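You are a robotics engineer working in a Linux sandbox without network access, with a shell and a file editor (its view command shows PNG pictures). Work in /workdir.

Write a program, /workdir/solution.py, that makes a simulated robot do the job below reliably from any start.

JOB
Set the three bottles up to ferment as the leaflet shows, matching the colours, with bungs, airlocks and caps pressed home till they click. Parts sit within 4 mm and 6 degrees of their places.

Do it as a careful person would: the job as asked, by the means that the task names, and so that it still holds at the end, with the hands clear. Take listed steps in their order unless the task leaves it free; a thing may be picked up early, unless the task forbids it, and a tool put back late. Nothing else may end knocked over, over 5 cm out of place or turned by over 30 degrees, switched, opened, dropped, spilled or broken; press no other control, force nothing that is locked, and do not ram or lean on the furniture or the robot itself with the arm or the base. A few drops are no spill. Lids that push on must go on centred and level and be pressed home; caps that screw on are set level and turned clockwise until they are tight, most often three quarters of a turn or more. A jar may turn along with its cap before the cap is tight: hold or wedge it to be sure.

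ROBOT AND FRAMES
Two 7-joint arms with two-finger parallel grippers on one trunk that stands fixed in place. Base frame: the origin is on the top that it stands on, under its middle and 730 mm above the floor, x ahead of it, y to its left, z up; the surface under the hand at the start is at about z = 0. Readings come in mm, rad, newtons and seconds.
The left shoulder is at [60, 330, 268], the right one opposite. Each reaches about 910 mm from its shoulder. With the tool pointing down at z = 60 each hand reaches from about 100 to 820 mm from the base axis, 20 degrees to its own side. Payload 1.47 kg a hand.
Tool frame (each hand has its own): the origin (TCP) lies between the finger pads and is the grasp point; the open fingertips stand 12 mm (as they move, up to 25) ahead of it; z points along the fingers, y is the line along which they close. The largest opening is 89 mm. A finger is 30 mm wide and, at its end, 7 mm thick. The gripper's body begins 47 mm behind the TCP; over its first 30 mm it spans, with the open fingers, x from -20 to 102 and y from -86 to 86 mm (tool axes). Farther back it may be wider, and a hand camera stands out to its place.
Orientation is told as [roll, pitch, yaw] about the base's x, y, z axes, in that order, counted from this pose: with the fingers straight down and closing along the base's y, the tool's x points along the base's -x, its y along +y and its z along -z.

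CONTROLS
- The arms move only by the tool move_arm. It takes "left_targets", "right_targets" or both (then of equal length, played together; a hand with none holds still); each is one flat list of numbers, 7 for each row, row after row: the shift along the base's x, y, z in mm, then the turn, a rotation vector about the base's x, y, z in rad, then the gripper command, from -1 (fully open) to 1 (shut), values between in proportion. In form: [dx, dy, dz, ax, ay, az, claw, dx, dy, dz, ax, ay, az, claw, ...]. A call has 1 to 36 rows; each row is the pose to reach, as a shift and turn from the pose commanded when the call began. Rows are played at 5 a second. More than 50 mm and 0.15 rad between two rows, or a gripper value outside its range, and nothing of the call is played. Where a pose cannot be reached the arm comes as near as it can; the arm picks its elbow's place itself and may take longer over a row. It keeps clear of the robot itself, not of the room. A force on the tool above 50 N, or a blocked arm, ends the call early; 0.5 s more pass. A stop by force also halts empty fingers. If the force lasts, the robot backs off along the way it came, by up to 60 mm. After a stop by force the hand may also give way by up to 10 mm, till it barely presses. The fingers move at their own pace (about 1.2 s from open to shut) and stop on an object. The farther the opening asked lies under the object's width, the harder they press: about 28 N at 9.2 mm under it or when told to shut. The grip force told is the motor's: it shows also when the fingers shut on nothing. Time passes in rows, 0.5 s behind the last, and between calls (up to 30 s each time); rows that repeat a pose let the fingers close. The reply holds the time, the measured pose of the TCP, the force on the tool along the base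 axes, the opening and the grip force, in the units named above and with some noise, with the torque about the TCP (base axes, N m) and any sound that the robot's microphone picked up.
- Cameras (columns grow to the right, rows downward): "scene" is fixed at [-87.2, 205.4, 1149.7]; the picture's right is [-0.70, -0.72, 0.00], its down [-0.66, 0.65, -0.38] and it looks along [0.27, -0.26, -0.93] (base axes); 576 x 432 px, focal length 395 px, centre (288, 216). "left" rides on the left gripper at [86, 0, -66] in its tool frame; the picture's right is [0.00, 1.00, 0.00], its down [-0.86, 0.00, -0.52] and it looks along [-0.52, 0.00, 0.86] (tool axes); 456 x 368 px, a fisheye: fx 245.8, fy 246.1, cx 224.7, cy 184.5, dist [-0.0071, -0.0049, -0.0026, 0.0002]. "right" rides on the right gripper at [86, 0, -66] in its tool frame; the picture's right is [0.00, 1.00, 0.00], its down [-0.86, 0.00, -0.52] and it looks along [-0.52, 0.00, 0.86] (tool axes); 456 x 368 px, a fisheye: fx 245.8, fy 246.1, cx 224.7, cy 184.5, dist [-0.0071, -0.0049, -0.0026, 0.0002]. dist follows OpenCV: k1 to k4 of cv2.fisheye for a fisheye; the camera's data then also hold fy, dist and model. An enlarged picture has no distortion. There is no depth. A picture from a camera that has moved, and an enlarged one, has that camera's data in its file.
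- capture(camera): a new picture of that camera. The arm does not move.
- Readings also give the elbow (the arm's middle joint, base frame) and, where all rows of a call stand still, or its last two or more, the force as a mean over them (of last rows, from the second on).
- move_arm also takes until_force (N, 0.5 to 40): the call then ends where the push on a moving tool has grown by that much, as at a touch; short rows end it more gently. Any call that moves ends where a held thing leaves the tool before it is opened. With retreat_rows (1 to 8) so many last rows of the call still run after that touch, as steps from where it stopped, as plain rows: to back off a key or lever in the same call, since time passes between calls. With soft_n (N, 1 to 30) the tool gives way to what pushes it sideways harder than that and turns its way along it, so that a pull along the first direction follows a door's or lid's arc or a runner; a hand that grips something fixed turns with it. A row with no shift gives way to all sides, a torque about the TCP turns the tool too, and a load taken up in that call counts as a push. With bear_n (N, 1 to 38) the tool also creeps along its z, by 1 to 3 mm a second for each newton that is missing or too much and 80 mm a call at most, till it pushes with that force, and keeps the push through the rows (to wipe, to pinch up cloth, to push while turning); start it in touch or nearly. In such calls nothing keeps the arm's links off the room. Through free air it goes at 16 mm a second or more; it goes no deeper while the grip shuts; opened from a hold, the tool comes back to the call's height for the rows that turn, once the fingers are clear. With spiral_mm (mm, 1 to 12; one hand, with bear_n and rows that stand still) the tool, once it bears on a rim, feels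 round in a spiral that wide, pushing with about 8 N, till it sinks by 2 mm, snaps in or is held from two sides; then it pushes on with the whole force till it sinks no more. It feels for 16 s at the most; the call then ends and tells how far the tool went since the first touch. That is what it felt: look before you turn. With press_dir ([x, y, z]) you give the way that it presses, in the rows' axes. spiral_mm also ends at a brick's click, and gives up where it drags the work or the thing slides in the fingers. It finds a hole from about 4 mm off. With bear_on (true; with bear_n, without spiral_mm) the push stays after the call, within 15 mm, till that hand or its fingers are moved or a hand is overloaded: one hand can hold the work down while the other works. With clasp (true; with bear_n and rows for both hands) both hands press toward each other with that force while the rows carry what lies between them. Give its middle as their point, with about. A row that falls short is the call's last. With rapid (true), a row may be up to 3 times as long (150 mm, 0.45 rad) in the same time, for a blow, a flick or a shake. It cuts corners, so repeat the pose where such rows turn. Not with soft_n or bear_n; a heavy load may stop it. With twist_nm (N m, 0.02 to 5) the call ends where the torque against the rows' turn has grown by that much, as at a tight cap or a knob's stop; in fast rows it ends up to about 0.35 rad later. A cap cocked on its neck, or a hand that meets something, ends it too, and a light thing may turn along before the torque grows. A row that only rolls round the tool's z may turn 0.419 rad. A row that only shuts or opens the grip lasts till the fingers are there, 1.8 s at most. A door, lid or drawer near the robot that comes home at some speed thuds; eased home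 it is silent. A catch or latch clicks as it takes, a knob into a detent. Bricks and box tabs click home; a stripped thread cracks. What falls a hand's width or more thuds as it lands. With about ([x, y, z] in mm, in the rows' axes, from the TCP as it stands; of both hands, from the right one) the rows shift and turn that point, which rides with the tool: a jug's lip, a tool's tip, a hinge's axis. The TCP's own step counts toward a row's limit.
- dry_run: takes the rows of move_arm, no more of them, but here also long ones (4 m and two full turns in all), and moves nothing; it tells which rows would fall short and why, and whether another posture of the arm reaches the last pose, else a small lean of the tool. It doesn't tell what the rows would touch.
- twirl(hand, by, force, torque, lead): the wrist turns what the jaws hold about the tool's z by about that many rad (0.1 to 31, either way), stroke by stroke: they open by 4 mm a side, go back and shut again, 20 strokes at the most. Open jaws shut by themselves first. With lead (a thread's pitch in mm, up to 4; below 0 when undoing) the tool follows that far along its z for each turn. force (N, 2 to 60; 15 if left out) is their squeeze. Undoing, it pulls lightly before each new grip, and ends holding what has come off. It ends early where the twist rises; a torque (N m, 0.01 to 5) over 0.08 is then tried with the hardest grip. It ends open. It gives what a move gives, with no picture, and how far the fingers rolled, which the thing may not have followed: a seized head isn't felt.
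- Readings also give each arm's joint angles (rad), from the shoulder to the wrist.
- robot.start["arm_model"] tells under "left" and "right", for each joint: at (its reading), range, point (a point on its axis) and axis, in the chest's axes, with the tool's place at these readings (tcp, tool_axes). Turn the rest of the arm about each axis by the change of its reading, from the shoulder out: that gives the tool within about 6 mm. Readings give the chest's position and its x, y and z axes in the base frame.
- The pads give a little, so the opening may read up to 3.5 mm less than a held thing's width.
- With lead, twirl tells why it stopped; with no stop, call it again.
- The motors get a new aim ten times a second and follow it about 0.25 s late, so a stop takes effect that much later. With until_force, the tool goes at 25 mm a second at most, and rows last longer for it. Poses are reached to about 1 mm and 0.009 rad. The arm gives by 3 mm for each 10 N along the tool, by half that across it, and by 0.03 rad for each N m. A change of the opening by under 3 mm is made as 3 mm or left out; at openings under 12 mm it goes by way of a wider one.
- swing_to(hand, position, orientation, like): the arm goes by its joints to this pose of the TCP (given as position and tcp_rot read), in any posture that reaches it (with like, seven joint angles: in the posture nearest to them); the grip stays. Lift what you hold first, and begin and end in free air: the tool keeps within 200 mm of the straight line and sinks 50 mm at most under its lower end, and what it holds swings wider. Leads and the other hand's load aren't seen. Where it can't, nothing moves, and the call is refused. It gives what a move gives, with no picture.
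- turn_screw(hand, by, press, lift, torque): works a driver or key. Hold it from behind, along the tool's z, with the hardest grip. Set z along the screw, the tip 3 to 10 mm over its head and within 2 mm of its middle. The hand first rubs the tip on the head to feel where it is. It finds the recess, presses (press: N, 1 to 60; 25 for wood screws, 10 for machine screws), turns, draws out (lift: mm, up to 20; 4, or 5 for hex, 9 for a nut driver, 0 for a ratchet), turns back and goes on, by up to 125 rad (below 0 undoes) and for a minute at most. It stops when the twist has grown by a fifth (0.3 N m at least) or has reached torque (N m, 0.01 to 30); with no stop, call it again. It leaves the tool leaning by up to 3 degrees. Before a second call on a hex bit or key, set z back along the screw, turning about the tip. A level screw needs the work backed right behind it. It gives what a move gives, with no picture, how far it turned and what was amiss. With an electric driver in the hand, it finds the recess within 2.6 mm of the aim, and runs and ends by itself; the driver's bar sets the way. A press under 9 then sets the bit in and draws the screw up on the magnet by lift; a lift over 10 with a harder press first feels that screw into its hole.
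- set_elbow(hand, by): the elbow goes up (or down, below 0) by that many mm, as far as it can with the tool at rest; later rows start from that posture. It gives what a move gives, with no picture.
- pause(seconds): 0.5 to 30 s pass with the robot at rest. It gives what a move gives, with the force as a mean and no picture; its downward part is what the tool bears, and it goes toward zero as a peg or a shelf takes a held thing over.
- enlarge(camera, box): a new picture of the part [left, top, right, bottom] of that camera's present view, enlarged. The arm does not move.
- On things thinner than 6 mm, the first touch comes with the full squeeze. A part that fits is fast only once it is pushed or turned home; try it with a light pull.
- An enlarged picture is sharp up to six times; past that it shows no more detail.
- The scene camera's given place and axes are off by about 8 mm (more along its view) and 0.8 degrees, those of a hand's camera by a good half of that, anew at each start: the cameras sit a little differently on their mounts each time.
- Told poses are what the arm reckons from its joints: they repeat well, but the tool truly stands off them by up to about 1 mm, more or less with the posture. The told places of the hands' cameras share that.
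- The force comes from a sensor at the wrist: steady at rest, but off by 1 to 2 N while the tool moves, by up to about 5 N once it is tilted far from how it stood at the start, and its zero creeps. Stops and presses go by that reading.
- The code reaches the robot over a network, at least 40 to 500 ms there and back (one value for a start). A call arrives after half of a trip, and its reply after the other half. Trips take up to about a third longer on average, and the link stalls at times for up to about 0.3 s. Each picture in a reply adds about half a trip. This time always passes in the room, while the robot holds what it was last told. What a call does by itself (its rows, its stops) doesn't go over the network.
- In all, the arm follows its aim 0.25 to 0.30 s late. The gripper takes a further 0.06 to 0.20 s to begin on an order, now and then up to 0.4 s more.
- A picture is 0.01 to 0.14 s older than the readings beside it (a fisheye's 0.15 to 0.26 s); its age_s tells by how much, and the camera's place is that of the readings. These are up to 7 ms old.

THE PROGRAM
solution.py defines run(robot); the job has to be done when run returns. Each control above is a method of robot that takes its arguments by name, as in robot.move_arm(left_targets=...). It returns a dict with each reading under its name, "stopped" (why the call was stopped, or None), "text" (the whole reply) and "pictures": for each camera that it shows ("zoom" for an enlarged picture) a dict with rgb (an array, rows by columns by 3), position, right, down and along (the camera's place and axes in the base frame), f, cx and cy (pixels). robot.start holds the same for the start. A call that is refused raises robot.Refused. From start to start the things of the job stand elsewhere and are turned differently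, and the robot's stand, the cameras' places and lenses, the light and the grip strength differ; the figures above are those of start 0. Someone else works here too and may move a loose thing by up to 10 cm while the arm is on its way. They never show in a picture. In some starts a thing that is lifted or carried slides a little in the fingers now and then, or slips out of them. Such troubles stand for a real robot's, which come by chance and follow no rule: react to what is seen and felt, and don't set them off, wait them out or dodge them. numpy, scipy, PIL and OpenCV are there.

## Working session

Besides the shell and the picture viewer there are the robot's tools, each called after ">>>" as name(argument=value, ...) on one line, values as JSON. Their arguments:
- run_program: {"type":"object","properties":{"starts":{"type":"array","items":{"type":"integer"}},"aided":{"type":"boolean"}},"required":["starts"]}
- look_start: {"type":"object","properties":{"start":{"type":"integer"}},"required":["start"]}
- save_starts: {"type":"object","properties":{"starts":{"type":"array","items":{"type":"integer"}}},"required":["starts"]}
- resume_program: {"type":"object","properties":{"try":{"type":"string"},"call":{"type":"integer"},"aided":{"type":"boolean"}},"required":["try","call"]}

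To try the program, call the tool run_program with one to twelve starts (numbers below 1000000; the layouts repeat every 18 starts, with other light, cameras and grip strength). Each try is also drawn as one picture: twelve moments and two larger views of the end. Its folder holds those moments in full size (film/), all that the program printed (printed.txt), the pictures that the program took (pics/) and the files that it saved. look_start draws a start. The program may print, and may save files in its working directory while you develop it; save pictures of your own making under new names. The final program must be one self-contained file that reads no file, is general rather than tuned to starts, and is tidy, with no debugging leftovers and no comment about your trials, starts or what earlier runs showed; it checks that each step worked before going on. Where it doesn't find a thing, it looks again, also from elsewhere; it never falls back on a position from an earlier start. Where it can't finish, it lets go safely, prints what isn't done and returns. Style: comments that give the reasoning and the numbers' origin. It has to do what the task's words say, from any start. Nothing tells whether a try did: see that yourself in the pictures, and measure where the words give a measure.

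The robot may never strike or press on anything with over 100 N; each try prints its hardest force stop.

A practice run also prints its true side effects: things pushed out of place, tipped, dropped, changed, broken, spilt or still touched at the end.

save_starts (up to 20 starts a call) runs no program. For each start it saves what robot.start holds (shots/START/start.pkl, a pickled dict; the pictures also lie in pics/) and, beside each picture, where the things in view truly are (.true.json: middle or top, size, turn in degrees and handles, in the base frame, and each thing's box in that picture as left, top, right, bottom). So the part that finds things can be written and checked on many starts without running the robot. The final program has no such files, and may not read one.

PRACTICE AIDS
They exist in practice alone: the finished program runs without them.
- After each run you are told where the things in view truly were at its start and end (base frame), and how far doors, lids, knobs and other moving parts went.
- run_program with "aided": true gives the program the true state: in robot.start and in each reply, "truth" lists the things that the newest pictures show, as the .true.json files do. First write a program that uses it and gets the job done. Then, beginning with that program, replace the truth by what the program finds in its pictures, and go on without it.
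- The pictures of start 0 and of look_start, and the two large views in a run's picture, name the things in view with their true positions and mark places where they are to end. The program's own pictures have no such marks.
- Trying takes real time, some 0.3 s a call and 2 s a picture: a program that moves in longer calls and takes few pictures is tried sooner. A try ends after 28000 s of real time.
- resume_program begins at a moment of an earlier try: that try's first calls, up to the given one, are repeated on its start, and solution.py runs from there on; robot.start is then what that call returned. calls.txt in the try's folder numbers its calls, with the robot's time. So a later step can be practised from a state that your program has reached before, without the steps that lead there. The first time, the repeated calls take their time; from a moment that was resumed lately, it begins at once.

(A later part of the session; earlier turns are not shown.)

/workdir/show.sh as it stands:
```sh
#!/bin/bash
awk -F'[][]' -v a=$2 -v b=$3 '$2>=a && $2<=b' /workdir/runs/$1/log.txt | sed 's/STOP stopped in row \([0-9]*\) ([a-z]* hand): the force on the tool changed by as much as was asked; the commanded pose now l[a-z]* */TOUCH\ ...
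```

>>> run_program(starts=[301,306,309,312,314], aided=true)

```text
start 301: the program ran to its end; ended at 1634 s after 1034 calls; force stops 0; side effects: none; picture: runs/024_start301/film.png
truly, at the start (base frame, mm): plum wine bottle middle [484.0, 178.0, 75.0], turned -113.0 degrees; airlock float middle [310.0, -218.0, 24.0], turned 64.0 degrees; cider bottle middle [419.0, 400.0, 75.0], turned -80.0 degrees; airlock float middle [503.0, 91.0, 24.0], turned -103.0 degrees; gooseberry wine bottle middle [508.0, 479.0, 75.0], turned 175.0 degrees; airlock float middle [222.0, 172.0, 24.0], turned -108.0 degrees; thermometer middle [449.0, -431.0, 84.0], turned -71.0 degrees; purple bung middle [286.0, 44.0, 15.0], turned -123.0 degrees; airlock middle [474.0, -112.0, 16.0], turned -7.0 degrees; dust cap middle [476.0, -176.0, 8.0], turned -9.0 degrees; yellow bung middle [289.0, 304.0, 15.0], turned 67.0 degrees; airlock middle [206.0, 86.0, 16.0], turned 87.0 degrees; dust cap middle [177.0, 23.0, 8.0], turned 41.0 degrees; green bung middle [215.0, 311.0, 15.0], turned -134.0 degrees; airlock middle [283.0, -316.0, 16.0], turned -87.0 degrees; dust cap middle [225.0, -228.0, 8.0], turned -52.0 degrees
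truly, at the end (base frame, mm): plum wine bottle middle [390.0, 105.0, 93.0], turned -127.0 degrees; airlock float middle [391.0, 105.0, 213.0], turned 49.0 degrees; cider bottle middle [391.0, 0.0, 93.0], turned -109.0 degrees; airlock float middle [391.0, 0.0, 213.0], turned 55.0 degrees; gooseberry wine bottle middle [390.0, -104.0, 93.0], turned 150.0 degrees; airlock float middle [390.0, -104.0, 213.0], turned -106.0 degrees; thermometer middle [390.0, -170.0, 90.0], turned -131.0 degrees; purple bung middle [390.0, 105.0, 169.0], turned -122.0 degrees; airlock middle [390.0, -104.0, 201.0], turned 137.0 degrees; dust cap middle [390.0, -104.0, 238.0], turned -102.0 degrees; yellow bung middle [391.0, 0.0, 169.0], turned 44.0 degrees; airlock middle [390.0, 105.0, 201.0], turned -33.0 degrees; dust cap middle [391.0, 0.0, 238.0], turned 68.0 degrees; green bung middle [390.0, -104.0, 169.0], turned -180.0 degrees; airlock middle [391.0, 0.0, 201.0], turned 69.0 degrees; dust cap middle [390.0, 105.0, 238.0], turned -82.0 degrees
float 1 9.0
float 2 None
cap 1 19.3
cap 2 None
taking the plum bottle to the purple ring
taking the cider bottle to the yellow ring
taking the gooseberry bottle to the green ring
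taking the purple bung to the purple ring
taking the yellow bung to the yellow ring
taking the green bung to the green ring
taking the airlock to the green ring
taking the airlock aside
taking the airlock to the yellow ring
no way was found to fetch the airlock
no way was found to fetch the airlock
taking the airlock to the purple ring
taking the float to the purple ring
taking the float to the green ring
taking the float aside
taking the float to the yellow ring
taking the float aside
taking the float to the yellow ring
taking the cap to the yellow ring
the cap lies otherwise than it seemed
taking the cap to the purple ring
taking the cap to the green ring
taking the cap aside
taking the cap to the yellow ring
the airlock is not where it was
taking the cap aside
taking the cap to the yellow ring
taking the thermometer to the socket
[]

start 306: the program ran to its end; ended at 1352 s after 797 calls; force stops 0; side effects: none; picture: runs/024_start306/film.png
truly, at the start (base frame, mm): plum wine bottle middle [511.0, 117.0, 75.0], turned 16.0 degrees; airlock float middle [276.0, -287.0, 24.0], turned 114.0 degrees; cider bottle middle [562.0, 345.0, 75.0], turned 63.0 degrees; airlock float middle [132.0, 186.0, 24.0], turned -118.0 degrees; gooseberry wine bottle middle [220.0, 167.0, 75.0], turned -90.0 degrees; airlock float middle [429.0, -25.0, 24.0], turned 80.0 degrees; thermometer middle [362.0, -478.0, 84.0], turned -88.0 degrees; purple bung middle [294.0, 287.0, 15.0], turned -39.0 degrees; airlock middle [245.0, -476.0, 16.0], turned -13.0 degrees; dust cap middle [186.0, -169.0, 8.0], turned 47.0 degrees; yellow bung middle [201.0, 75.0, 15.0], turned 17.0 degrees; airlock middle [302.0, -110.0, 34.0], turned 88.0 degrees; dust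 cap middle [69.0, -62.0, 8.0], turned 95.0 degrees; green bung middle [467.0, 31.0, 15.0], turned -120.0 degrees; airlock middle [381.0, -204.0, 34.0], turned -78.0 degrees; dust cap middle [85.0, -237.0, 8.0], turned -38.0 degrees
truly, at the end (base frame, mm): plum wine bottle middle [340.0, 54.0, 93.0], turned -29.0 degrees; airlock float middle [342.0, -49.0, 213.0], turned 80.0 degrees; cider bottle middle [340.0, -51.0, 93.0], turned -27.0 degrees; airlock float middle [340.0, -156.0, 213.0], turned -107.0 degrees; gooseberry wine bottle middle [340.0, -155.0, 93.0], turned -90.0 degrees; airlock float middle [338.0, 54.0, 213.0], turned 128.0 degrees; thermometer middle [340.0, -220.0, 90.0], turned -103.0 degrees; purple bung middle [340.0, 54.0, 169.0], turned -66.0 degrees; airlock middle [340.0, 54.0, 201.0], turned 49.0 degrees; dust cap middle [340.0, 54.0, 238.0], turned 170.0 degrees; yellow bung middle [340.0, -51.0, 169.0], turned 2.0 degrees; airlock middle [340.0, -155.0, 201.0], turned 19.0 degrees; dust cap middle [340.0, -51.0, 238.0], turned -85.0 degrees; green bung middle [340.0, -155.0, 169.0], turned -120.0 degrees; airlock middle [340.0, -51.0, 201.0], turned 28.0 degrees; dust cap middle [340.0, -155.0, 238.0], turned -53.0 degrees
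float 1 9.4
float 2 None
cap 1 21.3
cap 2 None
taking the airlock aside
taking the airlock aside
taking the plum bottle to the purple ring
taking the cider bottle to the yellow ring
taking the gooseberry bottle to the green ring
taking the yellow bung to the yellow ring
taking the green bung to the green ring
taking the purple bung to the purple ring
taking the airlock to the green ring
taking the airlock to the yellow ring
taking the airlock to the purple ring
taking the float to the green ring
taking the float to the yellow ring
taking the float aside
taking the float to the purple ring
taking the cap to the yellow ring
taking the cap to the purple ring
taking the cap aside
taking the cap to the purple ring
taking the cap aside
taking the cap to the green ring
taking the thermometer to the socket
[]

start 309: the program ran to its end; ended at 1026 s after 704 calls; force stops 0; side effects: none; picture: runs/024_start309/film.png
truly, at the start (base frame, mm): plum wine bottle middle [497.0, 466.0, 75.0], turned -53.0 degrees; airlock float middle [480.0, 81.0, 24.0], turned 23.0 degrees; cider bottle middle [265.0, 339.0, 75.0], turned 0.0 degrees; airlock float middle [179.0, -29.0, 24.0], turned -4.0 degrees; gooseberry wine bottle middle [168.0, 465.0, 75.0], turned 95.0 degrees; airlock float middle [161.0, 249.0, 24.0], turned -52.0 degrees; thermometer middle [383.0, -268.0, 84.0], turned -81.0 degrees; purple bung middle [263.0, 249.0, 15.0], turned -26.0 degrees; airlock middle [185.0, 90.0, 16.0], turned -115.0 degrees; dust cap middle [475.0, -82.0, 8.0], turned 151.0 degrees; yellow bung middle [150.0, 150.0, 15.0], turned 95.0 degrees; airlock middle [440.0, -255.0, 16.0], turned -136.0 degrees; dust cap middle [235.0, -59.0, 8.0], turned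 40.0 degrees; green bung middle [268.0, 577.0, 15.0], turned -57.0 degrees; airlock middle [477.0, -141.0, 16.0], turned -37.0 degrees; dust cap middle [117.0, -202.0, 8.0], turned 2.0 degrees
truly, at the end (base frame, mm): plum wine bottle middle [391.0, 306.0, 93.0], turned -53.0 degrees; airlock float middle [480.0, 81.0, 24.0], turned 23.0 degrees; cider bottle middle [391.0, 199.0, 93.0], turned 15.0 degrees; airlock float middle [179.0, -29.0, 24.0], turned -4.0 degrees; gooseberry wine bottle middle [391.0, 95.0, 93.0], turned 79.0 degrees; airlock float middle [161.0, 249.0, 24.0], turned -52.0 degrees; thermometer middle [383.0, -268.0, 84.0], turned -81.0 degrees; purple bung middle [391.0, 306.0, 169.0], turned 49.0 degrees; airlock middle [185.0, 90.0, 16.0], turned -115.0 degrees; dust cap middle [475.0, -82.0, 8.0], turned 151.0 degrees; yellow bung middle [391.0, 199.0, 169.0], turned 45.0 degrees; airlock middle [391.0, 199.0, 201.0], turned -38.0 degrees; dust cap middle [235.0, -59.0, 8.0], turned 40.0 degrees; green bung middle [391.0, 95.0, 169.0], turned -119.0 degrees; airlock middle [391.0, 95.0, 201.0], turned 36.0 degrees; dust cap middle [117.0, -202.0, 8.0], turned 2.0 degrees
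taking the plum bottle to the purple ring
taking the cider bottle to the yellow ring
taking the gooseberry bottle to the green ring
taking the green bung to the green ring
the green bung slipped out of the fingers
the left arm fell short of a pose
the green bung is not in its place
taking the yellow bung to the yellow ring
taking the green bung to the green ring
the green bung lies otherwise than it seemed
taking the purple bung to the purple ring
taking the green bung aside
taking the green bung to the green ring
taking the airlock to the yellow ring
taking the airlock to the green ring
no way was found to fetch the airlock
no way was found to fetch the airlock
taking the airlock to the purple ring
the airlock is not where it was
taking the airlock to the purple ring
the left arm fell short of a pose
taking the airlock aside
the left arm fell short of a pose
taking the airlock aside
the left arm fell short of a pose
taking the airlock aside
the left arm fell short of a pose
taking the airlock aside
the left arm fell short of a pose
taking the airlock aside
the left arm fell short of a pose
taking the airlock aside
the left arm fell short of a pose
not done: taking the airlock to the purple ring; taking the float to the purple ring; taking the float to the yellow ring; taking the float to the green ring; taking the cap to the purple ring; taking the cap to the yellow ring; taking the cap to the green ring; taking the thermometer to the socket

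start 312: the program ran to its end; ended at 1443 s after 846 calls; force stops 0; side effects: none; picture: runs/024_start312/film.png
truly, at the start (base frame, mm): plum wine bottle middle [426.0, 446.0, 75.0], turned -178.0 degrees; airlock float middle [194.0, -96.0, 24.0], turned 53.0 degrees; cider bottle middle [481.0, 323.0, 75.0], turned -93.0 degrees; airlock float middle [181.0, 111.0, 24.0], turned -18.0 degrees; gooseberry wine bottle middle [648.0, 274.0, 75.0], turned 87.0 degrees; airlock float middle [260.0, 179.0, 24.0], turned 163.0 degrees; thermometer middle [457.0, -351.0, 84.0], turned -74.0 degrees; purple bung middle [527.0, 221.0, 15.0], turned 156.0 degrees; airlock middle [155.0, -146.0, 16.0], turned -134.0 degrees; dust cap middle [222.0, 7.0, 8.0], turned -156.0 degrees; yellow bung middle [490.0, 19.0, 15.0], turned 116.0 degrees; airlock middle [335.0, -172.0, 16.0], turned -144.0 degrees; dust cap middle [293.0, -154.0, 8.0], turned 52.0 degrees; green bung middle [195.0, 271.0, 15.0], turned 163.0 degrees; airlock middle [464.0, -166.0, 16.0], turned 73.0 degrees; dust cap middle [249.0, 127.0, 8.0], turned -100.0 degrees
truly, at the end (base frame, mm): plum wine bottle middle [390.0, 205.0, 93.0], turned -178.0 degrees; airlock float middle [194.0, -96.0, 24.0], turned 53.0 degrees; cider bottle middle [391.0, 100.0, 93.0], turned -106.0 degrees; airlock float middle [181.0, 111.0, 24.0], turned -18.0 degrees; gooseberry wine bottle middle [391.0, -5.0, 93.0], turned 73.0 degrees; airlock float middle [260.0, 179.0, 24.0], turned 163.0 degrees; thermometer middle [457.0, -351.0, 84.0], turned -74.0 degrees; purple bung middle [390.0, 205.0, 169.0], turned 152.0 degrees; airlock middle [155.0, -146.0, 16.0], turned -134.0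 degrees; dust cap middle [222.0, 7.0, 8.0], turned -156.0 degrees; yellow bung middle [391.0, 100.0, 169.0], turned 55.0 degrees; airlock middle [391.0, 100.0, 201.0], turned -125.0 degrees; dust cap middle [293.0, -154.0, 8.0], turned 52.0 degrees; green bung middle [391.0, -5.0, 169.0], turned 165.0 degrees; airlock middle [390.0, 205.0, 201.0], turned 87.0 degrees; dust cap middle [249.0, 127.0, 8.0], turned -100.0 degrees
taking the plum bottle to the purple ring
taking the cider bottle to the yellow ring
taking the gooseberry bottle to the green ring
taking the purple bung to the purple ring
taking the yellow bung to the yellow ring
taking the green bung to the green ring
taking the airlock to the purple ring
the airlock is not where it was
taking the airlock to the yellow ring
taking the airlock aside
taking the airlock to the purple ring
no way was found to fetch the airlock
no way was found to fetch the airlock
no way was found to fetch the airlock
no way was found to fetch the airlock
no way was found to fetch the airlock
no way was found to fetch the airlock
no way was found to fetch the airlock
no way was found to fetch the airlock
no way was found to fetch the airlock
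no way was found to fetch the airlock
not done: taking the airlock to the green ring; taking the float to the purple ring; taking the float to the yellow ring; taking the float to the green ring; taking the cap to the purple ring; taking the cap to the yellow ring; taking the cap to the green ring; taking the thermometer to the socket

start 314: the program ran to its end; ended at 942 s after 571 calls; force stops 0; side effects: none; picture: runs/024_start314/film.png
truly, at the start (base frame, mm): plum wine bottle middle [175.0, 197.0, 75.0], turned -166.0 degrees; airlock float middle [460.0, -99.0, 24.0], turned 135.0 degrees; cider bottle middle [197.0, 294.0, 75.0], turned 151.0 degrees; airlock float middle [303.0, -140.0, 24.0], turned -44.0 degrees; gooseberry wine bottle middle [408.0, 256.0, 75.0], turned -150.0 degrees; airlock float middle [106.0, -36.0, 24.0], turned 150.0 degrees; thermometer middle [426.0, -480.0, 84.0], turned -93.0 degrees; purple bung middle [586.0, 30.0, 15.0], turned -54.0 degrees; airlock middle [249.0, -300.0, 16.0], turned -49.0 degrees; dust cap middle [269.0, -6.0, 8.0], turned 173.0 degrees; yellow bung middle [502.0, 20.0, 15.0], turned -26.0 degrees; airlock middle [439.0, -190.0, 33.0], turned 121.0 degrees; dust cap middle [395.0, -549.0, 8.0], turned -17.0 degrees; green bung middle [145.0, -171.0, 15.0], turned 89.0 degrees; airlock middle [363.0, -279.0, 16.0], turned -77.0 degrees; dust cap middle [182.0, -442.0, 8.0], turned -8.0 degrees
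truly, at the end (base frame, mm): plum wine bottle middle [391.0, 55.0, 93.0], turned 135.0 degrees; airlock float middle [391.0, -155.0, 213.0], turned 105.0 degrees; cider bottle middle [391.0, -50.0, 93.0], turned -179.0 degrees; airlock float middle [390.0, 53.0, 213.0], turned -32.0 degrees; gooseberry wine bottle middle [391.0, -156.0, 93.0], turned -150.0 degrees; airlock float middle [390.0, -50.0, 213.0], turned 42.0 degrees; thermometer middle [390.0, -219.0, 90.0], turned 177.0 degrees; purple bung middle [391.0, 55.0, 169.0], turned -55.0 degrees; airlock middle [391.0, 55.0, 201.0], turned 49.0 degrees; dust cap middle [391.0, 55.0, 238.0], turned -127.0 degrees; yellow bung middle [391.0, -50.0, 169.0], turned -42.0 degrees; airlock middle [391.0, -50.0, 201.0], turned 38.0 degrees; dust cap middle [391.0, -50.0, 238.0], turned 58.0 degrees; green bung middle [391.0, -156.0, 169.0], turned 120.0 degrees; airlock middle [391.0, -156.0, 201.0], turned 67.0 degrees; dust cap middle [391.0, -156.0, 238.0], turned 7.0 degrees
taking the airlock aside
taking the gooseberry bottle to the green ring
taking the plum bottle to the purple ring
taking the cider bottle to the yellow ring
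taking the yellow bung to the yellow ring
taking the purple bung to the purple ring
taking the green bung to the green ring
taking the airlock to the yellow ring
taking the airlock to the purple ring
taking the airlock aside
taking the airlock to the green ring
taking the float to the purple ring
taking the float to the yellow ring
taking the float to the green ring
taking the cap to the purple ring
taking the cap to the yellow ring
taking the cap to the green ring
taking the thermometer to the socket
done
```

```bash
cd /workdir; for r in 309 312 301; do echo == $r; grep "MISHAP\|REFUSED" runs/024_start$r/log.txt | cut -c1-90 | uniq -f1 -c | head -20; grep "== survey" runs/024_start$r/log.txt | sed 's/ mounts.*//; s/== survey.*thermometer[^a]*//' | cut -c1-130 | head -6; done
```

```text
== 309
      1 [193] MISHAP in insert stopped (left hand): the held thing left the tool
      1 [208] MISHAP in check_placed the green bung is not in its place
      2 [453] MISHAP in next_move no way was found to fetch the airlock
      1 [559] MISHAP in fetch the airlock is not where it was
      3 [616] REFUSED swing_to swing_to was refused: it found no way there; nothing moved
      1 [619] MISHAP in fetch the left arm fell short of a pose
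      7 [621] REFUSED swing_to swing_to was refused: it found no way there; nothing moved
      1 [625] MISHAP in fetch the left arm fell short of a pose
      7 [627] REFUSED swing_to swing_to was refused: it found no way there; nothing moved
      1 [631] MISHAP in fetch the left arm fell short of a pose
      7 [633] REFUSED swing_to swing_to was refused: it found no way there; nothing moved
      1 [637] MISHAP in fetch the left arm fell short of a pose
      7 [639] REFUSED swing_to swing_to was refused: it found no way there; nothing moved
      1 [643] MISHAP in fetch the left arm fell short of a pose
      7 [645] REFUSED swing_to swing_to was refused: it found no way there; nothing moved
      1 [649] MISHAP in fetch the left arm fell short of a pose
      7 [651] REFUSED swing_to swing_to was refused: it found no way there; nothing moved
      1 [655] MISHAP in fetch the left arm fell short of a pose
[108] airlock[ 476.6 -140.4   16.2]/90 airlock[ 440.5 -253.2   16.5]/90 airlock[183.   91.   15.6]/90
[254] airlock[ 439.5 -254.6   16.1]/90 airlock[ 476.7 -140.1   15.7]/90 airlock[   0.5 -334.9   16.1]/90
[501] airlock[   4.6 -317.6   32.6]/79
[550] airlock[ -36.9 -334.6   16. ]/90
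[611] airlock[-11.6 338.   38.5]/0
== 312
      1 [269] MISHAP in fetch the airlock is not where it was
     10 [402] MISHAP in next_move no way was found to fetch the airlock
[107] airlock[ 465.3 -167.3   15.9]/90 airlock[ 336.  -174.    15.6]/90 airlock[ 154.7 -147.8   16.8]/89
[322] airlock[ 464.3 -165.5   15. ]/92 airlock[ 334.6 -173.3   15.8]/90 airlock[   9.1 -328.3   16. ]/90
[450] airlock[   1.1 -324.2   27.4]/107
[499] airlock[  -1.9 -331.6   16. ]/90
[548] airlock[  13.8 -320.3   32.4]/82
[598] airlock[  11.8 -337.5   16. ]/90
== 301
      1 [152] REFUSED swing_to swing_to was refused: it found no way there; nothing moved
      2 [468] MISHAP in next_move no way was found to fetch the airlock
      1 [687] REFUSED swing_to swing_to was refused: it found no way there; nothing moved
      1 [881] MISHAP in insert the airlock is not where it was
      1 [966] REFUSED swing_to swing_to was refused: it found no way there; nothing moved
[109] airlock[ 473.4 -112.8   15.5]/90 airlock[   0.  -325.2   16. ]/90 airlock[ 281.7 -312.    15.9]/90
[231] airlock[ 474.3 -110.9   15.4]/90 airlock[  23.7 -329.6   23.5]/85 airlock[ 283.5 -310.6   15.9]/90
[522] airlock[ 10.8 334.6  35.8]/95
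[573] airlock[206.5  89.3  16. ]/90
[944] 
```

```bash
cd /workdir; grep "== next_move" runs/024_start309/log.txt | tail -8 | cut -c1-210; ./show.sh 024_start309 660 704 150 | grep -v FIT | tail -42
```

```text
[550] == next_move 3s right airlock [ -36.9 -334.6   16. ] -> 0 [390.9 305.9 201.5] cost 14.3 head/tilt [array([-142.,  -30.]), array([45., 60.])] contact 69 hc 1.0
[611] == next_move 1s left airlock [-11.6 338.   38.5] -> 0 [390.9 305.9 201.5] cost 10.1 head/tilt [array([165., -45.]), array([ 60., -45.])] contact 60 hc 0.0
[620] == next_move 18s left airlock [-11.6 338.   38.5] -> None [345. 480.  16.] cost 20.9 head/tilt [array([165., -52.]), array([-24.,  38.])] contact 60 hc 0.0
[626] == next_move 23s left airlock [-11.6 338.   38.5] -> None [345. 480.  16.] cost 29.9 head/tilt [array([165., -52.]), array([-24.,  38.])] contact 60 hc 0.0
[632] == next_move 18s left airlock [-11.6 338.   38.5] -> None [345. 480.  16.] cost 38.9 head/tilt [array([165., -52.]), array([-24.,  38.])] contact 60 hc 0.0
[638] == next_move 18s left airlock [-11.6 338.   38.5] -> None [345. 480.  16.] cost 47.9 head/tilt [array([165., -52.]), array([-24.,  38.])] contact 60 hc 0.0
[644] == next_move 19s left airlock [-11.6 338.   38.5] -> None [345. 480.  16.] cost 56.9 head/tilt [array([165., -52.]), array([-24.,  38.])] contact 60 hc 0.0
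[650] == next_move 25s left airlock [-11.6 338.   38.5] -> None [345. 480.  16.] cost 65.9 head/tilt [array([165., -52.]), array([-24.,  38.])] contact 60 hc 0.0
```

```bash
cd /workdir; wc -l src/*.py; cat src/f_find.py
```

```text
    99 src/a_base.py
   196 src/b_things.py
   254 src/c_view.py
   285 src/d_arm.py
   219 src/e_world.py
   320 src/f_find.py
   370 src/g_plan.py
   220 src/h_look.py
   354 src/i_job.py
  2317 total
# ---------------------------------------------------------------------------- finding

CELL = 3.0  # of the plan views, which cover all of the top that a hand can reach
PLAN_X, PLAN_Y = np.arange(-30, 800, CELL), np.arange(-780, 810, CELL)


def plane(xs, ys, height):
    x, y = np.meshgrid(xs, ys, indexing="ij")
    return np.dstack([x, y, np.full(x.shape, float(height))])


def stencil(reach, height=0):
    """The points of a square patch of a plan view round (0, 0)."""
    offsets = np.arange(-int(reach / CELL), int(reach / CELL) + 1) * CELL
    return plane(offsets, offsets, height)


def mean_under(image, mask):
    return cv2.filter2D(image, -1, np.float32(mask / mask.sum()))


def best_cell(score, height=0.0):
    i, j = np.unravel_index(score.argmax(), score.shape)
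    return score[i, j], np.array([PLAN_X[i], PLAN_Y[j], height])


class Plans:
    """Plan views: the mean of a cue over all pictures at each point of a level plane.

    A point inside a thing has the thing's colour from every side; a point that only lies
    before or behind it in one picture has not. Pixels of known things have no say.
    """

    def __init__(self, views):
        self.views, self.sights, self.maps = views, {}, {}

    def __call__(self, cue, height):
        height = 4 * round(height / 4)
        if height not in self.sights:
            points, self.sights[height] = plane(PLAN_X, PLAN_Y, height), []
            for view in self.views:
                # Beyond 55 degrees from the vertical too much stands in the way.
                steep = np.linalg.norm((points - view.eye)[..., :2], axis=2) < 1.4 * view.eye[2]
                pixels = view.project(points[steep])
                shown = view.shows(points[steep], pixels, 1000)
                steep[steep] = shown
                self.sights[height].append((steep, np.float16(pixels[shown])))
        if (cue, height) not in self.maps:
            total, count = np.zeros((2, len(PLAN_X), len(PLAN_Y)), np.float32)
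            for view, (shown, pixels) in zip(self.views, self.sights[height]):
                total[shown] += sample(view.cue(cue), pixels)
                count += shown
            self.maps[cue, height] = total / (count + 0.3)
        return self.maps[cue, height]


def find_rings(plans):
    """The three rings, as the best row of their colours at the tray's pitch."""
    band = np.abs(np.linalg.norm(stencil(45), axis=2) - 35) < 5
    purple, yellow, green = (mean_under(plans(colour, TRAY_TOP + 20), band) for colour in COLOURS)
    rows = []
    for step in level(np.arange(0, 360, 2) * DEGREE) * RING_PITCH:
        cells = np.round(step[:2] / CELL).astype(int)
        row = np.roll(purple, cells, (0, 1)) * yellow * np.roll(green, -cells, (0, 1))
        rows.append((*best_cell(row, TRAY_TOP + 1), step))
    score, middle, step = max(rows, key=lambda row: row[0])
    if score < 0.1 ** 3:
        raise Mishap("the tray's rings are not to be seen")
    return [Part(kind, middle + step * k) for kind, k in zip(RINGS, (-1, 0, 1))]


def find_rectangle(image, half, headings, counted, allowed=1):
    """Middle and axes of the rectangle whose border stands out best in a plan view."""
    points, found = stencil(np.hypot(*half) + 15), []
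    for heading in headings * DEGREE:
        axes = turn(UP * heading)
        distance = Box(np.zeros(3), (*half, 100), axes).distance(points)
        border = (np.abs(distance) < 12) & counted(points @ axes)
        score = mean_under(image, border & (distance < 0)) - mean_under(image, border & (distance > 0))
        found.append((*best_cell(score * allowed), axes))
    return max(found, key=lambda f: f[0])


class Bench:
    """What stands fixed: the top with its walls, the tray, the rack and the leaflet."""

    def __init__(self, rings, feet):
        self.rings, self.feet = rings, feet
        self.middle = rings[1].origin * [1, 1, 0]
        self.axes = turn(UP * (heading_of(rings[0].origin - rings[2].origin) - np.pi / 2))
        self.socket = Part(SOCKET, self.on_tray(0, -171, SOCKET_TOP))
        self.tray = Box(self.on_tray(0, -16, 9), (55, 180, 9), self.axes)
        # The tray is screwed to the top, whose far edge meets a wall; a second wall stands
        # 170 beyond its right edge.
        self.top = Box(self.middle + [-45, 0, 0], (445, 700, 500))
        self.walls = [Box(self.middle + [900, 0, 0], (500, 3000, 3000)),
                      Box(self.middle + [0, -1370, 0], (3000, 500, 3000))]
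        self.rack, self.pegs, self.leaflet = None, [], []

    def on_tray(self, *offset):
        return self.middle + self.axes @ offset

    def find_leaflet(self, plans):
        """An A3 board that leans back by 30 degrees on a base 193 deep; its foot shows."""
        ahead = plane(PLAN_X, PLAN_Y, 0)[..., 0] - self.middle[0]
        score, middle, axes = find_rectangle(plans("light", 8), (96, 210), np.arange(-30, 31, 1.5),
                                             lambda points: points[..., 0] < -60,
                                             (ahead > 165) & (ahead < 340))
        if score < 0.15:
            raise Mishap("the leaflet is not to be seen")
        lean = turn([0, 30 * DEGREE, 0])
        board = Part(LEAFLET, middle + axes @ [-96, 0, 7], axes @ lean[:, 2])
        board, _ = fit(board, plans.views, (8, 15, 0), (0, 0, 0.03), (24, 16, 8, 4, 2))
        axes = turn(UP * heading_of(board.axis))
        middle = board.origin + axes @ [96, 0, -7]
        self.leaflet = [Box(board.middle + axes @ lean @ [3, 0, 0], (4, 211, 150), axes @ lean),
                        Box(middle + UP * 4, (97, 211, 4), axes),
                        Box(middle + axes @ [45, 0, 100], (50, 200, 100), axes)]
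        return score

    def find_rack(self, plans):
        """A board 220 by 70 by 12 with four pegs, 26 wide and 38 high, at a pitch of 55."""
        image = plans("wood", 12) * (self.tray.distance(plane(PLAN_X, PLAN_Y, 12)) > 3)
        score, middle, axes = find_rectangle(image, (35, 110), np.arange(-90, 90, 2),
                                             lambda points: True)
        if score < 0.25:
            raise Mishap("the rack is not to be seen")
        self.rack = Box(middle + UP * 6, (36, 111, 6), axes)
        self.pegs = [middle + axes[:, 1] * y + UP * 12 for y in (-90, -30, 30, 90)]
        return score

    def free(self, points):
        """Which points of the top a loose part's middle can be over."""
        taken = [self.leaflet[1], Box(np.array([-30, 0, 0]), (60, 40, 9)),
                 *(column(foot, 62, -9, 9) for foot in self.feet)]
        return (self.top.distance(points) < -15) & np.all([t.distance(points) > 8 for t in taken], 0)

    def floor(self, point):
        """The height of what a thing at this place would stand on."""
        for board in (self.tray, self.rack):
            if board.distance(np.append(point[:2], board.centre[2])) < 0:
                return 2 * board.centre[2]
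        return 0.0

    def obstacles(self):
        return [slab(0), *self.walls, *self.leaflet, self.tray, self.rack,
                *drums_of([self.socket]),
                *(column(ring.origin, 38, 0, TRAY_TOP + 26, 32) for ring in self.rings),
                *(column(peg, 14, 0, 38) for peg in self.pegs)]


def resting(kind, axis, floor):
    """A part with this axis whose middle is over (0, 0) and that rests on this height."""
    shape = kind.shape
    height = shape.length / 2 if abs(axis[2]) > 0.5 else shape.radius
    return Part(kind, UP * (floor + height) - axis * shape.length / 2, axis)


def likeness(plans, part):
    """For each cell, how well the plan views show such a part there, and bare ground round it."""
    low, high = part.kind.showy
    showy = [replace(drum) for drum, (_, start, end) in zip(drums_of([part]), part.kind.drums)
             if start < high and end > low]
    heights = {round(part.at(low + share * (high - low))[2]) for share in (0.25, 0.5, 0.75)}
    scores = []
    for height in heights:
        points = stencil(part.kind.shape.radius + abs(part.axis[:2]).max() * 80 + 15, height)
        distance = np.min([drum.distance(points) for drum in showy], 0)
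        image = plans(part.kind.cue, height)
        scores.append(mean_under(image, distance < max(-2.5, distance.min() + 1))
                      - 0.7 * mean_under(image, (distance > 5) & (distance < 13)))
    return np.mean(scores, 0)


def measure(part, views, bench, reaches=(4, 2, 1)):
    """Fit a roughly known part. Gives it, and the share of its outline that is seen.

    A picture tells a distance poorly, so a lying part counts as flat on its ground unless
    it fits clearly better leaning on something.
    """
    if stands(part):
        return fit(part, views, (5, 5, 0.3), 0, reaches)
    flat = resting(part.kind, unit(part.axis * [1, 1, 0]), bench.floor(part.middle))
    flat, support = fit(flat.moved(part.middle * [1, 1, 0]), views, (5, 5, 0.3), (0, 0, 0.2), reaches)
    leaning, better = fit(part, views, (5, 5, 3), (0.1, 0.1, 0.2), reaches)
    ground = min(bench.floor(leaning.at(end)) for end in (0, part.kind.shape.length))
    if better > support + 0.08 and leaning.heights[0] > ground - 3:
        return leaning, better
    return flat, support


def nearest_views(views, part, count):
    """The views that show most of the part largest."""
    points = part.balls(0)[:, :3]

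    def worth(view):
        shown = view.shows(points, view.project(points)).mean()
        return shown ** 2 * view.focal[0] / np.linalg.norm(view.eye - part.middle)
    return sorted(views, key=worth, reverse=True)[:count]


def resting_ways(kind):
    """Groups of ways in which a part may rest; of each group the likeliest is tried at a place."""
    for floor in (0, 12) if kind is THERMOMETER else (0, TRAY_TOP):
        yield [resting(kind, UP, floor)]
        if kind.family in ("bung", "airlock"):
            yield [resting(kind, -UP, floor)]
        if kind.family != "bottle":
            headings = np.arange(0, 360, 10 if kind in SLENDER else 45) * DEGREE
            yield [resting(kind, axis, floor) for axis in level(headings)]


def find_parts(plans, bench, kind, count, known, missed):
    """Up to count parts of a kind, the surest first.

    The colour tells where to try, and the outline what is there. Less trust goes to a find
    like one that was missed before, when it was looked for from near.
    """
    groups = []
    for group in resting_ways(kind):
        scores = np.array([likeness(plans, part) for part in group])
        groups.append((group, scores.max(0), scores.argmax(0)))
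    points = plane(PLAN_X, PLAN_Y, 0)
    free, found = bench.free(points), []
    for _ in range(count + 5):
        score, place = best_cell(np.max([scores for _, scores, _ in groups], 0) * free)
        if score < 0.15 or sum(trust > 0.55 for trust, _ in found) >= count:
            break
        near, trials = free & (length(points - place) < 20), []
        for group, scores, which in groups:
            own_score, own_place = best_cell(scores * near)
            if own_score > 0.6 * score:
                trials.append(group[which.flat[(scores * near).argmax()]].moved(own_place))
        part, trust = recognise(trials, plans.views, bench, missed)
        REPORT(kind, score, trust, part)
        if not any(overlap(part, other) for other in [*known, *(part for _, part in found)]):
            found.append((trust, part))
            flat = part.moved(-UP * part.middle[2])
            free &= np.min([drum.distance(points) for drum in drums_of([flat])], 0) > 6
        free &= length(points - place) > 12
    found.sort(key=lambda f: -f[0])
    least = 0.2 if kind.rim == "glass" else 0.3  # from afar, much of a glass outline is lost
    return [part for trust, part in found[:count] if trust > least]


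def REPORT(*a): pass


def confirm(part, views, bench, reaches):
    """Measure a part anew near its last place. Tells whether it is there."""
    found, support = measure(part, views, bench, reaches)
    if support > 0.4:
        part.take_pose(found)
    return support > 0.4


def flipped(part):
    """The part the other way round; one that lies keeps its thickest stretch in place."""
    _, low, high = max(part.kind.drums, key=lambda drum: drum[0] * (drum[2] - drum[1]))
    origin = part.at(part.kind.shape.length if stands(part) else low + high)
    return replace(part, origin=origin, axis=-part.axis)


def looks_hollow(part, view):
    """Whether the top end of a float or cap is its open one; None if that is not in view.

    Beyond the even slope of glare, the light on a closed face varies by up to 6 %, and
    that in a bore by 13 % or more.
    """
    shape = part.kind.shape
    radius, angle = grid(np.linspace(0.2, 0.78, 8) * shape.radius, np.arange(0, 360, 15) * DEGREE)
    face = level(angle) * radius[:, None]
    points = part.at(shape.length) + face @ axes_round(part.axis).T
    pixels = view.project(points)
    shown = view.shows(points, pixels)
    if shown.mean() < 0.7 or unit(view.eye - points[0]) @ part.axis < 0.3:
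        return None
    light, terms = sample(view.image, pixels[shown]).sum(1), face[shown] + UP
    rest = light - terms @ np.linalg.lstsq(terms, light, rcond=None)[0]
    REPORT('hollow', part, rest.std() / light.mean())
    return rest.std() > 0.09 * light.mean()


def recognise(trials, views, bench, missed=()):
    """The best of some guesses at a part, measured, and the trust in it.

    A part that fits only fairly is also tried in the other ways in which it may rest, and a
    slender one further along its axis, where its flanks would fit just as well.
    """
    def rated(trial):
        part, support = measure(trial, nearest_views(views, trial, 5), bench)
        return part, support * plausibility(part, bench, missed)

    part, trust = max(map(rated, trials), key=lambda found: found[1])
    others = []
    if part.kind in SLENDER and not stands(part):
        others = [way.moved(way.axis * shift) for way in (part, flipped(part))
                  for shift in ((-20, -10, 0, 10, 20) if 0.2 < trust < 0.7 else (0,))]
    elif part.kind in (*BUNGS, *HOLLOW) and 0.2 < trust < 0.75:
        others = [resting(part.kind, axis, bench.floor(part.middle)).moved(part.middle * [1, 1, 0])
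                  for axis in (UP, -UP, *level(np.arange(0, 360, 30) * DEGREE))]
    other, better = max(map(rated, others), key=lambda found: found[1], default=(None, 0))
    return (other, better) if better > trust + 0.03 else (part, trust)


def plausibility(part, bench, missed):
    """Less than 1 for a part that would be in the air or in a board, or has fallen over."""
    gap = part.heights[0] - bench.floor(part.middle)
    aloft = gap < -5 or gap > (20 if part.kind in SLENDER else 4)
    fallen = part.axis[2] < (-0.5 if part.kind is AIRLOCK else 0.9)
    misses = sum(other.kind is part.kind and length(other.middle - part.middle) < 12
                 and other.axis @ part.axis > 0.8 for other in missed)
    return (0.7 if aloft else 1) * (0.85 if fallen else 1) * 0.75 ** misses


def overlap(a, b):
    """Whether two parts lie in each other by more than the error of a first sight."""
    return clearance(a.balls(-9)[None], drums_of([b]))[0] < 0
```

```bash
cd /workdir; cat src/a_base.py src/b_things.py
```

```text
"""Set three bottles up to ferment, in the leaflet's order.

The hand cameras survey the top and are calibrated on the tray's rings. Every part is a
solid of revolution, so it is found by its colour in several views and then measured by
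fitting its outline. Each part is picked with a grasp that a clearance model allows,
measured again in the fingers together with its seat, lowered till it touches, and, if it
is a push fit, pressed with the fingertips till it clicks.

Lengths are in mm, forces in N, angles in rad unless degrees are named. Sizes of things
were measured in enlarged pictures; sizes of the hand come from its description and from
pictures that one hand took of the other.
"""
from contextlib import suppress
from dataclasses import dataclass, field, replace
from functools import cached_property, lru_cache
from itertools import permutations, product

import cv2
import numpy as np
from scipy.spatial.transform import Rotation

UP = np.array([0.0, 0.0, 1.0])
DEGREE = np.pi / 180


class Mishap(Exception):
    """A step did not work; the top has to be looked at again before going on."""


class Blocked(Mishap):
    """An arm could not go where it was to go; nothing on the top has changed."""


# ---------------------------------------------------------------------------- geometry

def length(v):
    return np.sqrt(np.einsum("...i,...i", v, v))


def unit(v):
    return v / np.maximum(length(v), 1e-9)[..., None]


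def wrap(angle):
    return (angle + np.pi) % (2 * np.pi) - np.pi


def turn(vector):
    """The rotation matrix of a rotation vector."""
    return Rotation.from_rotvec(vector).as_matrix()


def turn_between(a, b):
    """The rotation vector that takes the axes a to the axes b."""
    return Rotation.from_matrix(b @ np.swapaxes(a, -1, -2)).as_rotvec()


def angle_between(a, b):
    return np.arccos(np.clip(np.sum(a * b, axis=-1), -1, 1))


def level(heading):
    """The level unit vector with this heading."""
    return np.stack([np.cos(heading), np.sin(heading), np.zeros_like(heading)], -1)


def heading_of(v):
    return np.arctan2(v[..., 1], v[..., 0])


def axes_round(axis):
    """Some right-handed axes, as columns, whose z is the given axis."""
    x = unit(np.cross(axis, UP if abs(axis[2]) < 0.9 else [0.0, 1.0, 0.0]))
    return np.column_stack([x, np.cross(axis, x), axis])


def tool_axes(heading, tilt):
    """Tool axes, as columns, with the fingers closing along a level line.

    The camera sits on the side that heading names. With tilt 0 the fingers point down;
    above 0 they lean toward that side, which lifts the camera.
    """
    heading, tilt = np.broadcast_arrays(np.asarray(heading, float), np.asarray(tilt, float))
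    side, cos, sin = level(heading), np.cos(tilt)[..., None], np.sin(tilt)[..., None]
    x, z = side * cos + UP * sin, side * sin - UP * cos
    return np.stack([x, np.cross(z, x), z], -1)


def heading_and_tilt(axes):
    """The inverse of tool_axes."""
    heading = heading_of(axes[..., 1]) + np.pi / 2
    return wrap(heading), np.arctan2(np.sum(axes[..., 2] * level(heading), -1), -axes[..., 2, 2])


def grid(*values):
    """All combinations of the values, one flat array for each."""
    return [a.ravel() for a in np.meshgrid(*values, indexing="ij")]


# ---------------------------------------------------------------------------- the things

class Shape:
    """A solid of revolution round z, given by its profile of (radius, height) corners."""

    def __init__(self, *corners):
        self.profile = np.array(corners, float)
        self.radius, self.length = self.profile.max(0)
        self.sides = np.roll(self.profile, -1, 0) - self.profile
        self.normals = unit(self.sides[:, ::-1] * [1, -1])
        # A raster of the section, four cells a mm and shrunk by one, tells what is inside.
        raster = np.zeros((int(self.length * 4) + 17, int(self.radius * 4) + 9), np.uint8)
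        cv2.fillPoly(raster, [np.int32((self.profile + [0, 2]) * 64)], 1, shift=4)
        self.raster = cv2.erode(raster, np.ones((3, 3), np.uint8))

    def contains(self, points):
        rows, columns = self.raster.shape
        row = np.clip(np.round((points[..., 2] + 2) * 4), 0, rows - 1)
        column = np.minimum(np.round(np.hypot(points[..., 0], points[..., 1]) * 4), columns - 1)
        return self.raster[row.astype(int), column.astype(int)] > 0

    def outline(self, eye, gap=1.5):
        """Points and normals of the outline that is seen from the eye, in the shape's frame."""
        out, bearing = np.hypot(*eye[:2]), heading_of(eye)
        found = []  # rows of radius, height, angle, radial normal, axial normal
        for i, (corner, side, normal) in enumerate(zip(self.profile, self.sides, self.normals)):
            if corner[0] > 0:  # a corner shows where just one of its two faces is in view
                angle = np.linspace(0, 2 * np.pi, int(6.3 * corner[0] / gap) + 4, endpoint=False)
                sight = np.column_stack([out * np.cos(angle - bearing), 0 * angle + eye[2]])
                before, after = (sight - corner) @ self.normals[i - 1], (sight - corner) @ normal
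                shown = before * after < 0
                mixed = np.outer(abs(after), self.normals[i - 1]) + np.outer(abs(before), normal)
                found.append(np.column_stack([np.tile(corner, (len(angle), 1)), angle,
                                              unit(mixed)])[shown])
            if abs(normal[0]) > 1e-6 and corner[0] + side[0] / 2 > 0:  # a flank turns away
                cos = (corner[0] - normal[1] * (eye[2] - corner[1]) / normal[0]) / (out + 1e-6)
                if abs(cos) < 1:
                    seen_length = np.linalg.norm(side) * out / np.hypot(out, eye[2] - corner[1])
                    count = int(seen_length / gap) + 1
                    share, sign = grid((np.arange(count) + 0.5) / count, [-1, 1])
                    found.append(np.column_stack([corner + np.outer(share, side),
                                                  bearing + sign * np.arccos(cos),
                                                  np.tile(normal, (2 * count, 1))]))
        radius, height, angle, radial, axial = np.vstack(found).T
        points = level(angle) * radius[:, None] + np.outer(height, UP)
        normals = level(angle) * radial[:, None] + np.outer(axial, UP)
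        size = np.hypot(2 * self.radius, self.length)
        rays = points[:, None] + unit(eye - points)[:, None] * np.arange(-size, size, 2)[:, None]
        free = ~self.contains(rays).any(1)
        return points[free], normals[free]


class Panel:
    """A flat rectangle that reaches along z from the middle of its bottom edge."""

    def __init__(self, width, height):
        self.radius, self.length = width / 2, height

    def outline(self, eye, gap):
        x = np.arange(-self.radius, self.radius, 3 * gap)
        z, side = grid(np.arange(0, self.length, 3 * gap), [-1, 1])
        normals = np.vstack([np.outer(0 * x - 1, UP), np.outer(side, [1, 0, 0])])
        return np.column_stack([np.append(x, side * self.radius), np.zeros(len(normals)),
                                np.append(0 * x, z)]), normals


def turned(*corners):
    """A solid shape from its outer corners, bottom first."""
    return Shape((0, corners[0][1]), *corners, (0, corners[-1][1]))


@dataclass(eq=False)
class Kind:
    name: str
    family: str
    shape: Shape
    cue: str           # its colour
    rim: str           # what marks its outline: its colour, "white" or "glass" (any edge)
    drums: tuple       # (radius, from, to) of cylinders that enclose it
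    showy: tuple = ()  # the stretch of its axis that has the colour
    grips: tuple = ()  # (radius, height, how far the fingertips reach past), the best first


def bottle_kind(wine, neck):
    # The glass is frosted, so the wine's colour shows best round its surface.
    shape = turned((31, 0), (31, 95), (26.7, 111), (neck, 128), (neck, 150))
    return Kind(f"{wine} bottle", "bottle", shape, wine, "glass",
                ((31, 0, 113), (26, 113, 125), (neck, 125, 150)), (74, 98), ((neck, 141, 9),))


def bung_kind(colour, head):
    shape = turned((head - 4.5, 0), (head - 3.2, 5), (head - 3.2, 14), (head, 14), (head, 30))
    return Kind(f"{colour} bung", "bung", shape, colour, colour,
                ((head - 3.2, 0, 14), (head, 14, 30)), (0, 30),
                ((head, 22, 6), (head - 3.2, 8, 4)))


# The leaflet's colours, from the tray's left end to its right.
COLOURS = ("purple", "yellow", "green")
BOTTLES = [bottle_kind("plum", 19), bottle_kind("cider", 16.7), bottle_kind("gooseberry", 14.8)]
BUNGS = [bung_kind("purple", 19), bung_kind("yellow", 17), bung_kind("green", 15)]
AIRLOCK = Kind("airlock", "airlock",
               turned((2.6, 0), (4.3, 3), (4.3, 22), (12, 22), (16, 26), (16, 77)),
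               "white", "white", ((4.3, 0, 22), (16, 22, 77)), (22, 77),
               (*((16, height, 7) for height in (60, 50, 69, 40, 32)), (4.3, 5, 5)))
FLOAT = Kind("float", "float", turned((11, 0), (11, 47)), "blue", "blue", ((11, 0, 47),), (0, 47),
             ((11, 42, 5), (11, 23.5, 6), (11, 5, 5)))
CAP = Kind("cap", "cap", turned((19.3, 0), (19.3, 15)), "red", "red", ((19.3, 0, 15),), (0, 15),
           ((19.3, 7.5, 4.5),))
THERMOMETER = Kind("thermometer", "thermometer",
                   turned((3, 0), (5, 3), (5, 125), (7, 125), (7, 143)), "white", "glass",
                   ((5, 0, 125), (7, 125, 143)), (30, 121), ((7, 135, 7), (5, 95, 3)))
HOLLOW = (FLOAT, CAP)  # their outline is the same either way up
SLENDER = (AIRLOCK, THERMOMETER)  # they can't stand on their lower ends
RINGS = [Kind(f"{colour} ring", "ring",
              Shape((32.1, 0), (37.9, 0), (37.9, 25), (35.1, 25), (32.1, 22)), colour, colour,
              ((37.9, 0, 25),)) for colour in COLOURS]
# Only the socket's top face shines; its side looks like the wood.
SOCKET = Kind("socket", "socket", Shape((7.4, 0), (10.6, 0), (10.6, 0.2), (7.4, 0.2)),
              "yellow", "glass", ((10.6, -34, 0),))
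LEAFLET = Kind("leaflet", "leaflet", Panel(420, 297), "white", "white", ((210, 0, 297),))

TRAY_TOP = 18.0
RING_PITCH = 105.0
SOCKET_TOP = 52.0


@dataclass
class Seat:
    """Heights of a part's bottom end on its way into its place."""
    entry: float    # where it would stand on the rim, if it missed the hole
    release: float  # where it is let go
    home: float
    tolerance: float  # how far off the middle its chamfers still lead it in
    clicks: bool = False


# A push fit rests 1 to 2 mm over its home. The fingers cannot follow a float into the
# airlock, so it sinks the last 15 mm by itself.
SEATS = {"bottle": Seat(43, 18, 18, 3), "bung": Seat(168, 155, 154, 1.5, True),
         "airlock": Seat(184, 163, 162, 2.5, True), "float": Seat(239, 204, 189, 2),
         "cap": Seat(239, 232, 230, 1, True), "thermometer": Seat(SOCKET_TOP, 18, 18, 2)}


@dataclass(eq=False)
class Part:
    """A thing of some kind: the middle of its bottom end, and its axis toward the top end."""
    kind: Kind
    origin: np.ndarray
    axis: np.ndarray = field(default_factory=UP.copy)
    vetted: bool = False  # it is known not to be in the way of the steps before its own
    detours: int = 0      # how often it has been moved aside
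    pressed: bool = False  # it has clicked
    presses: int = 0

    def at(self, height):
        return self.origin + self.axis * height

    @property
    def middle(self):
        return self.at(self.kind.shape.length / 2)

    @property
    def heights(self):
        """Those of its lowest and its highest point."""
        spread = np.sqrt(max(0, 1 - self.axis[2] ** 2))
        ends = [self.at(height)[2] + side * radius * spread for radius, *span in self.kind.drums
                for height in span for side in (-1, 1)]
        return min(ends), max(ends)

    def take_pose(self, other):
        self.origin, self.axis = other.origin, other.axis

    def moved(self, shift=(0, 0, 0), twist=(0, 0, 0)):
        """The same thing shifted, and turned round its middle."""
        axis = turn(twist) @ self.axis
        origin = self.middle + shift - axis * self.kind.shape.length / 2
        return replace(self, origin=origin, axis=axis)

    def into(self, position, axes):
        """The same thing as told in a tool's frame."""
        return replace(self, origin=(self.origin - position) @ axes, axis=self.axis @ axes)

    def out_of(self, position, axes):
        """The inverse of into."""
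        return replace(self, origin=position + axes @ self.origin, axis=axes @ self.axis)

    def balls(self, margin):
        """Balls round its drums, for a thing that is carried."""
        out = []
        for radius, low, high in self.kind.drums:
            inset = min(radius * 0.6, (high - low) / 2)
            out += balls_on_line(self.at(low + inset), self.at(high - inset), radius, margin)
        return np.array(out)
```

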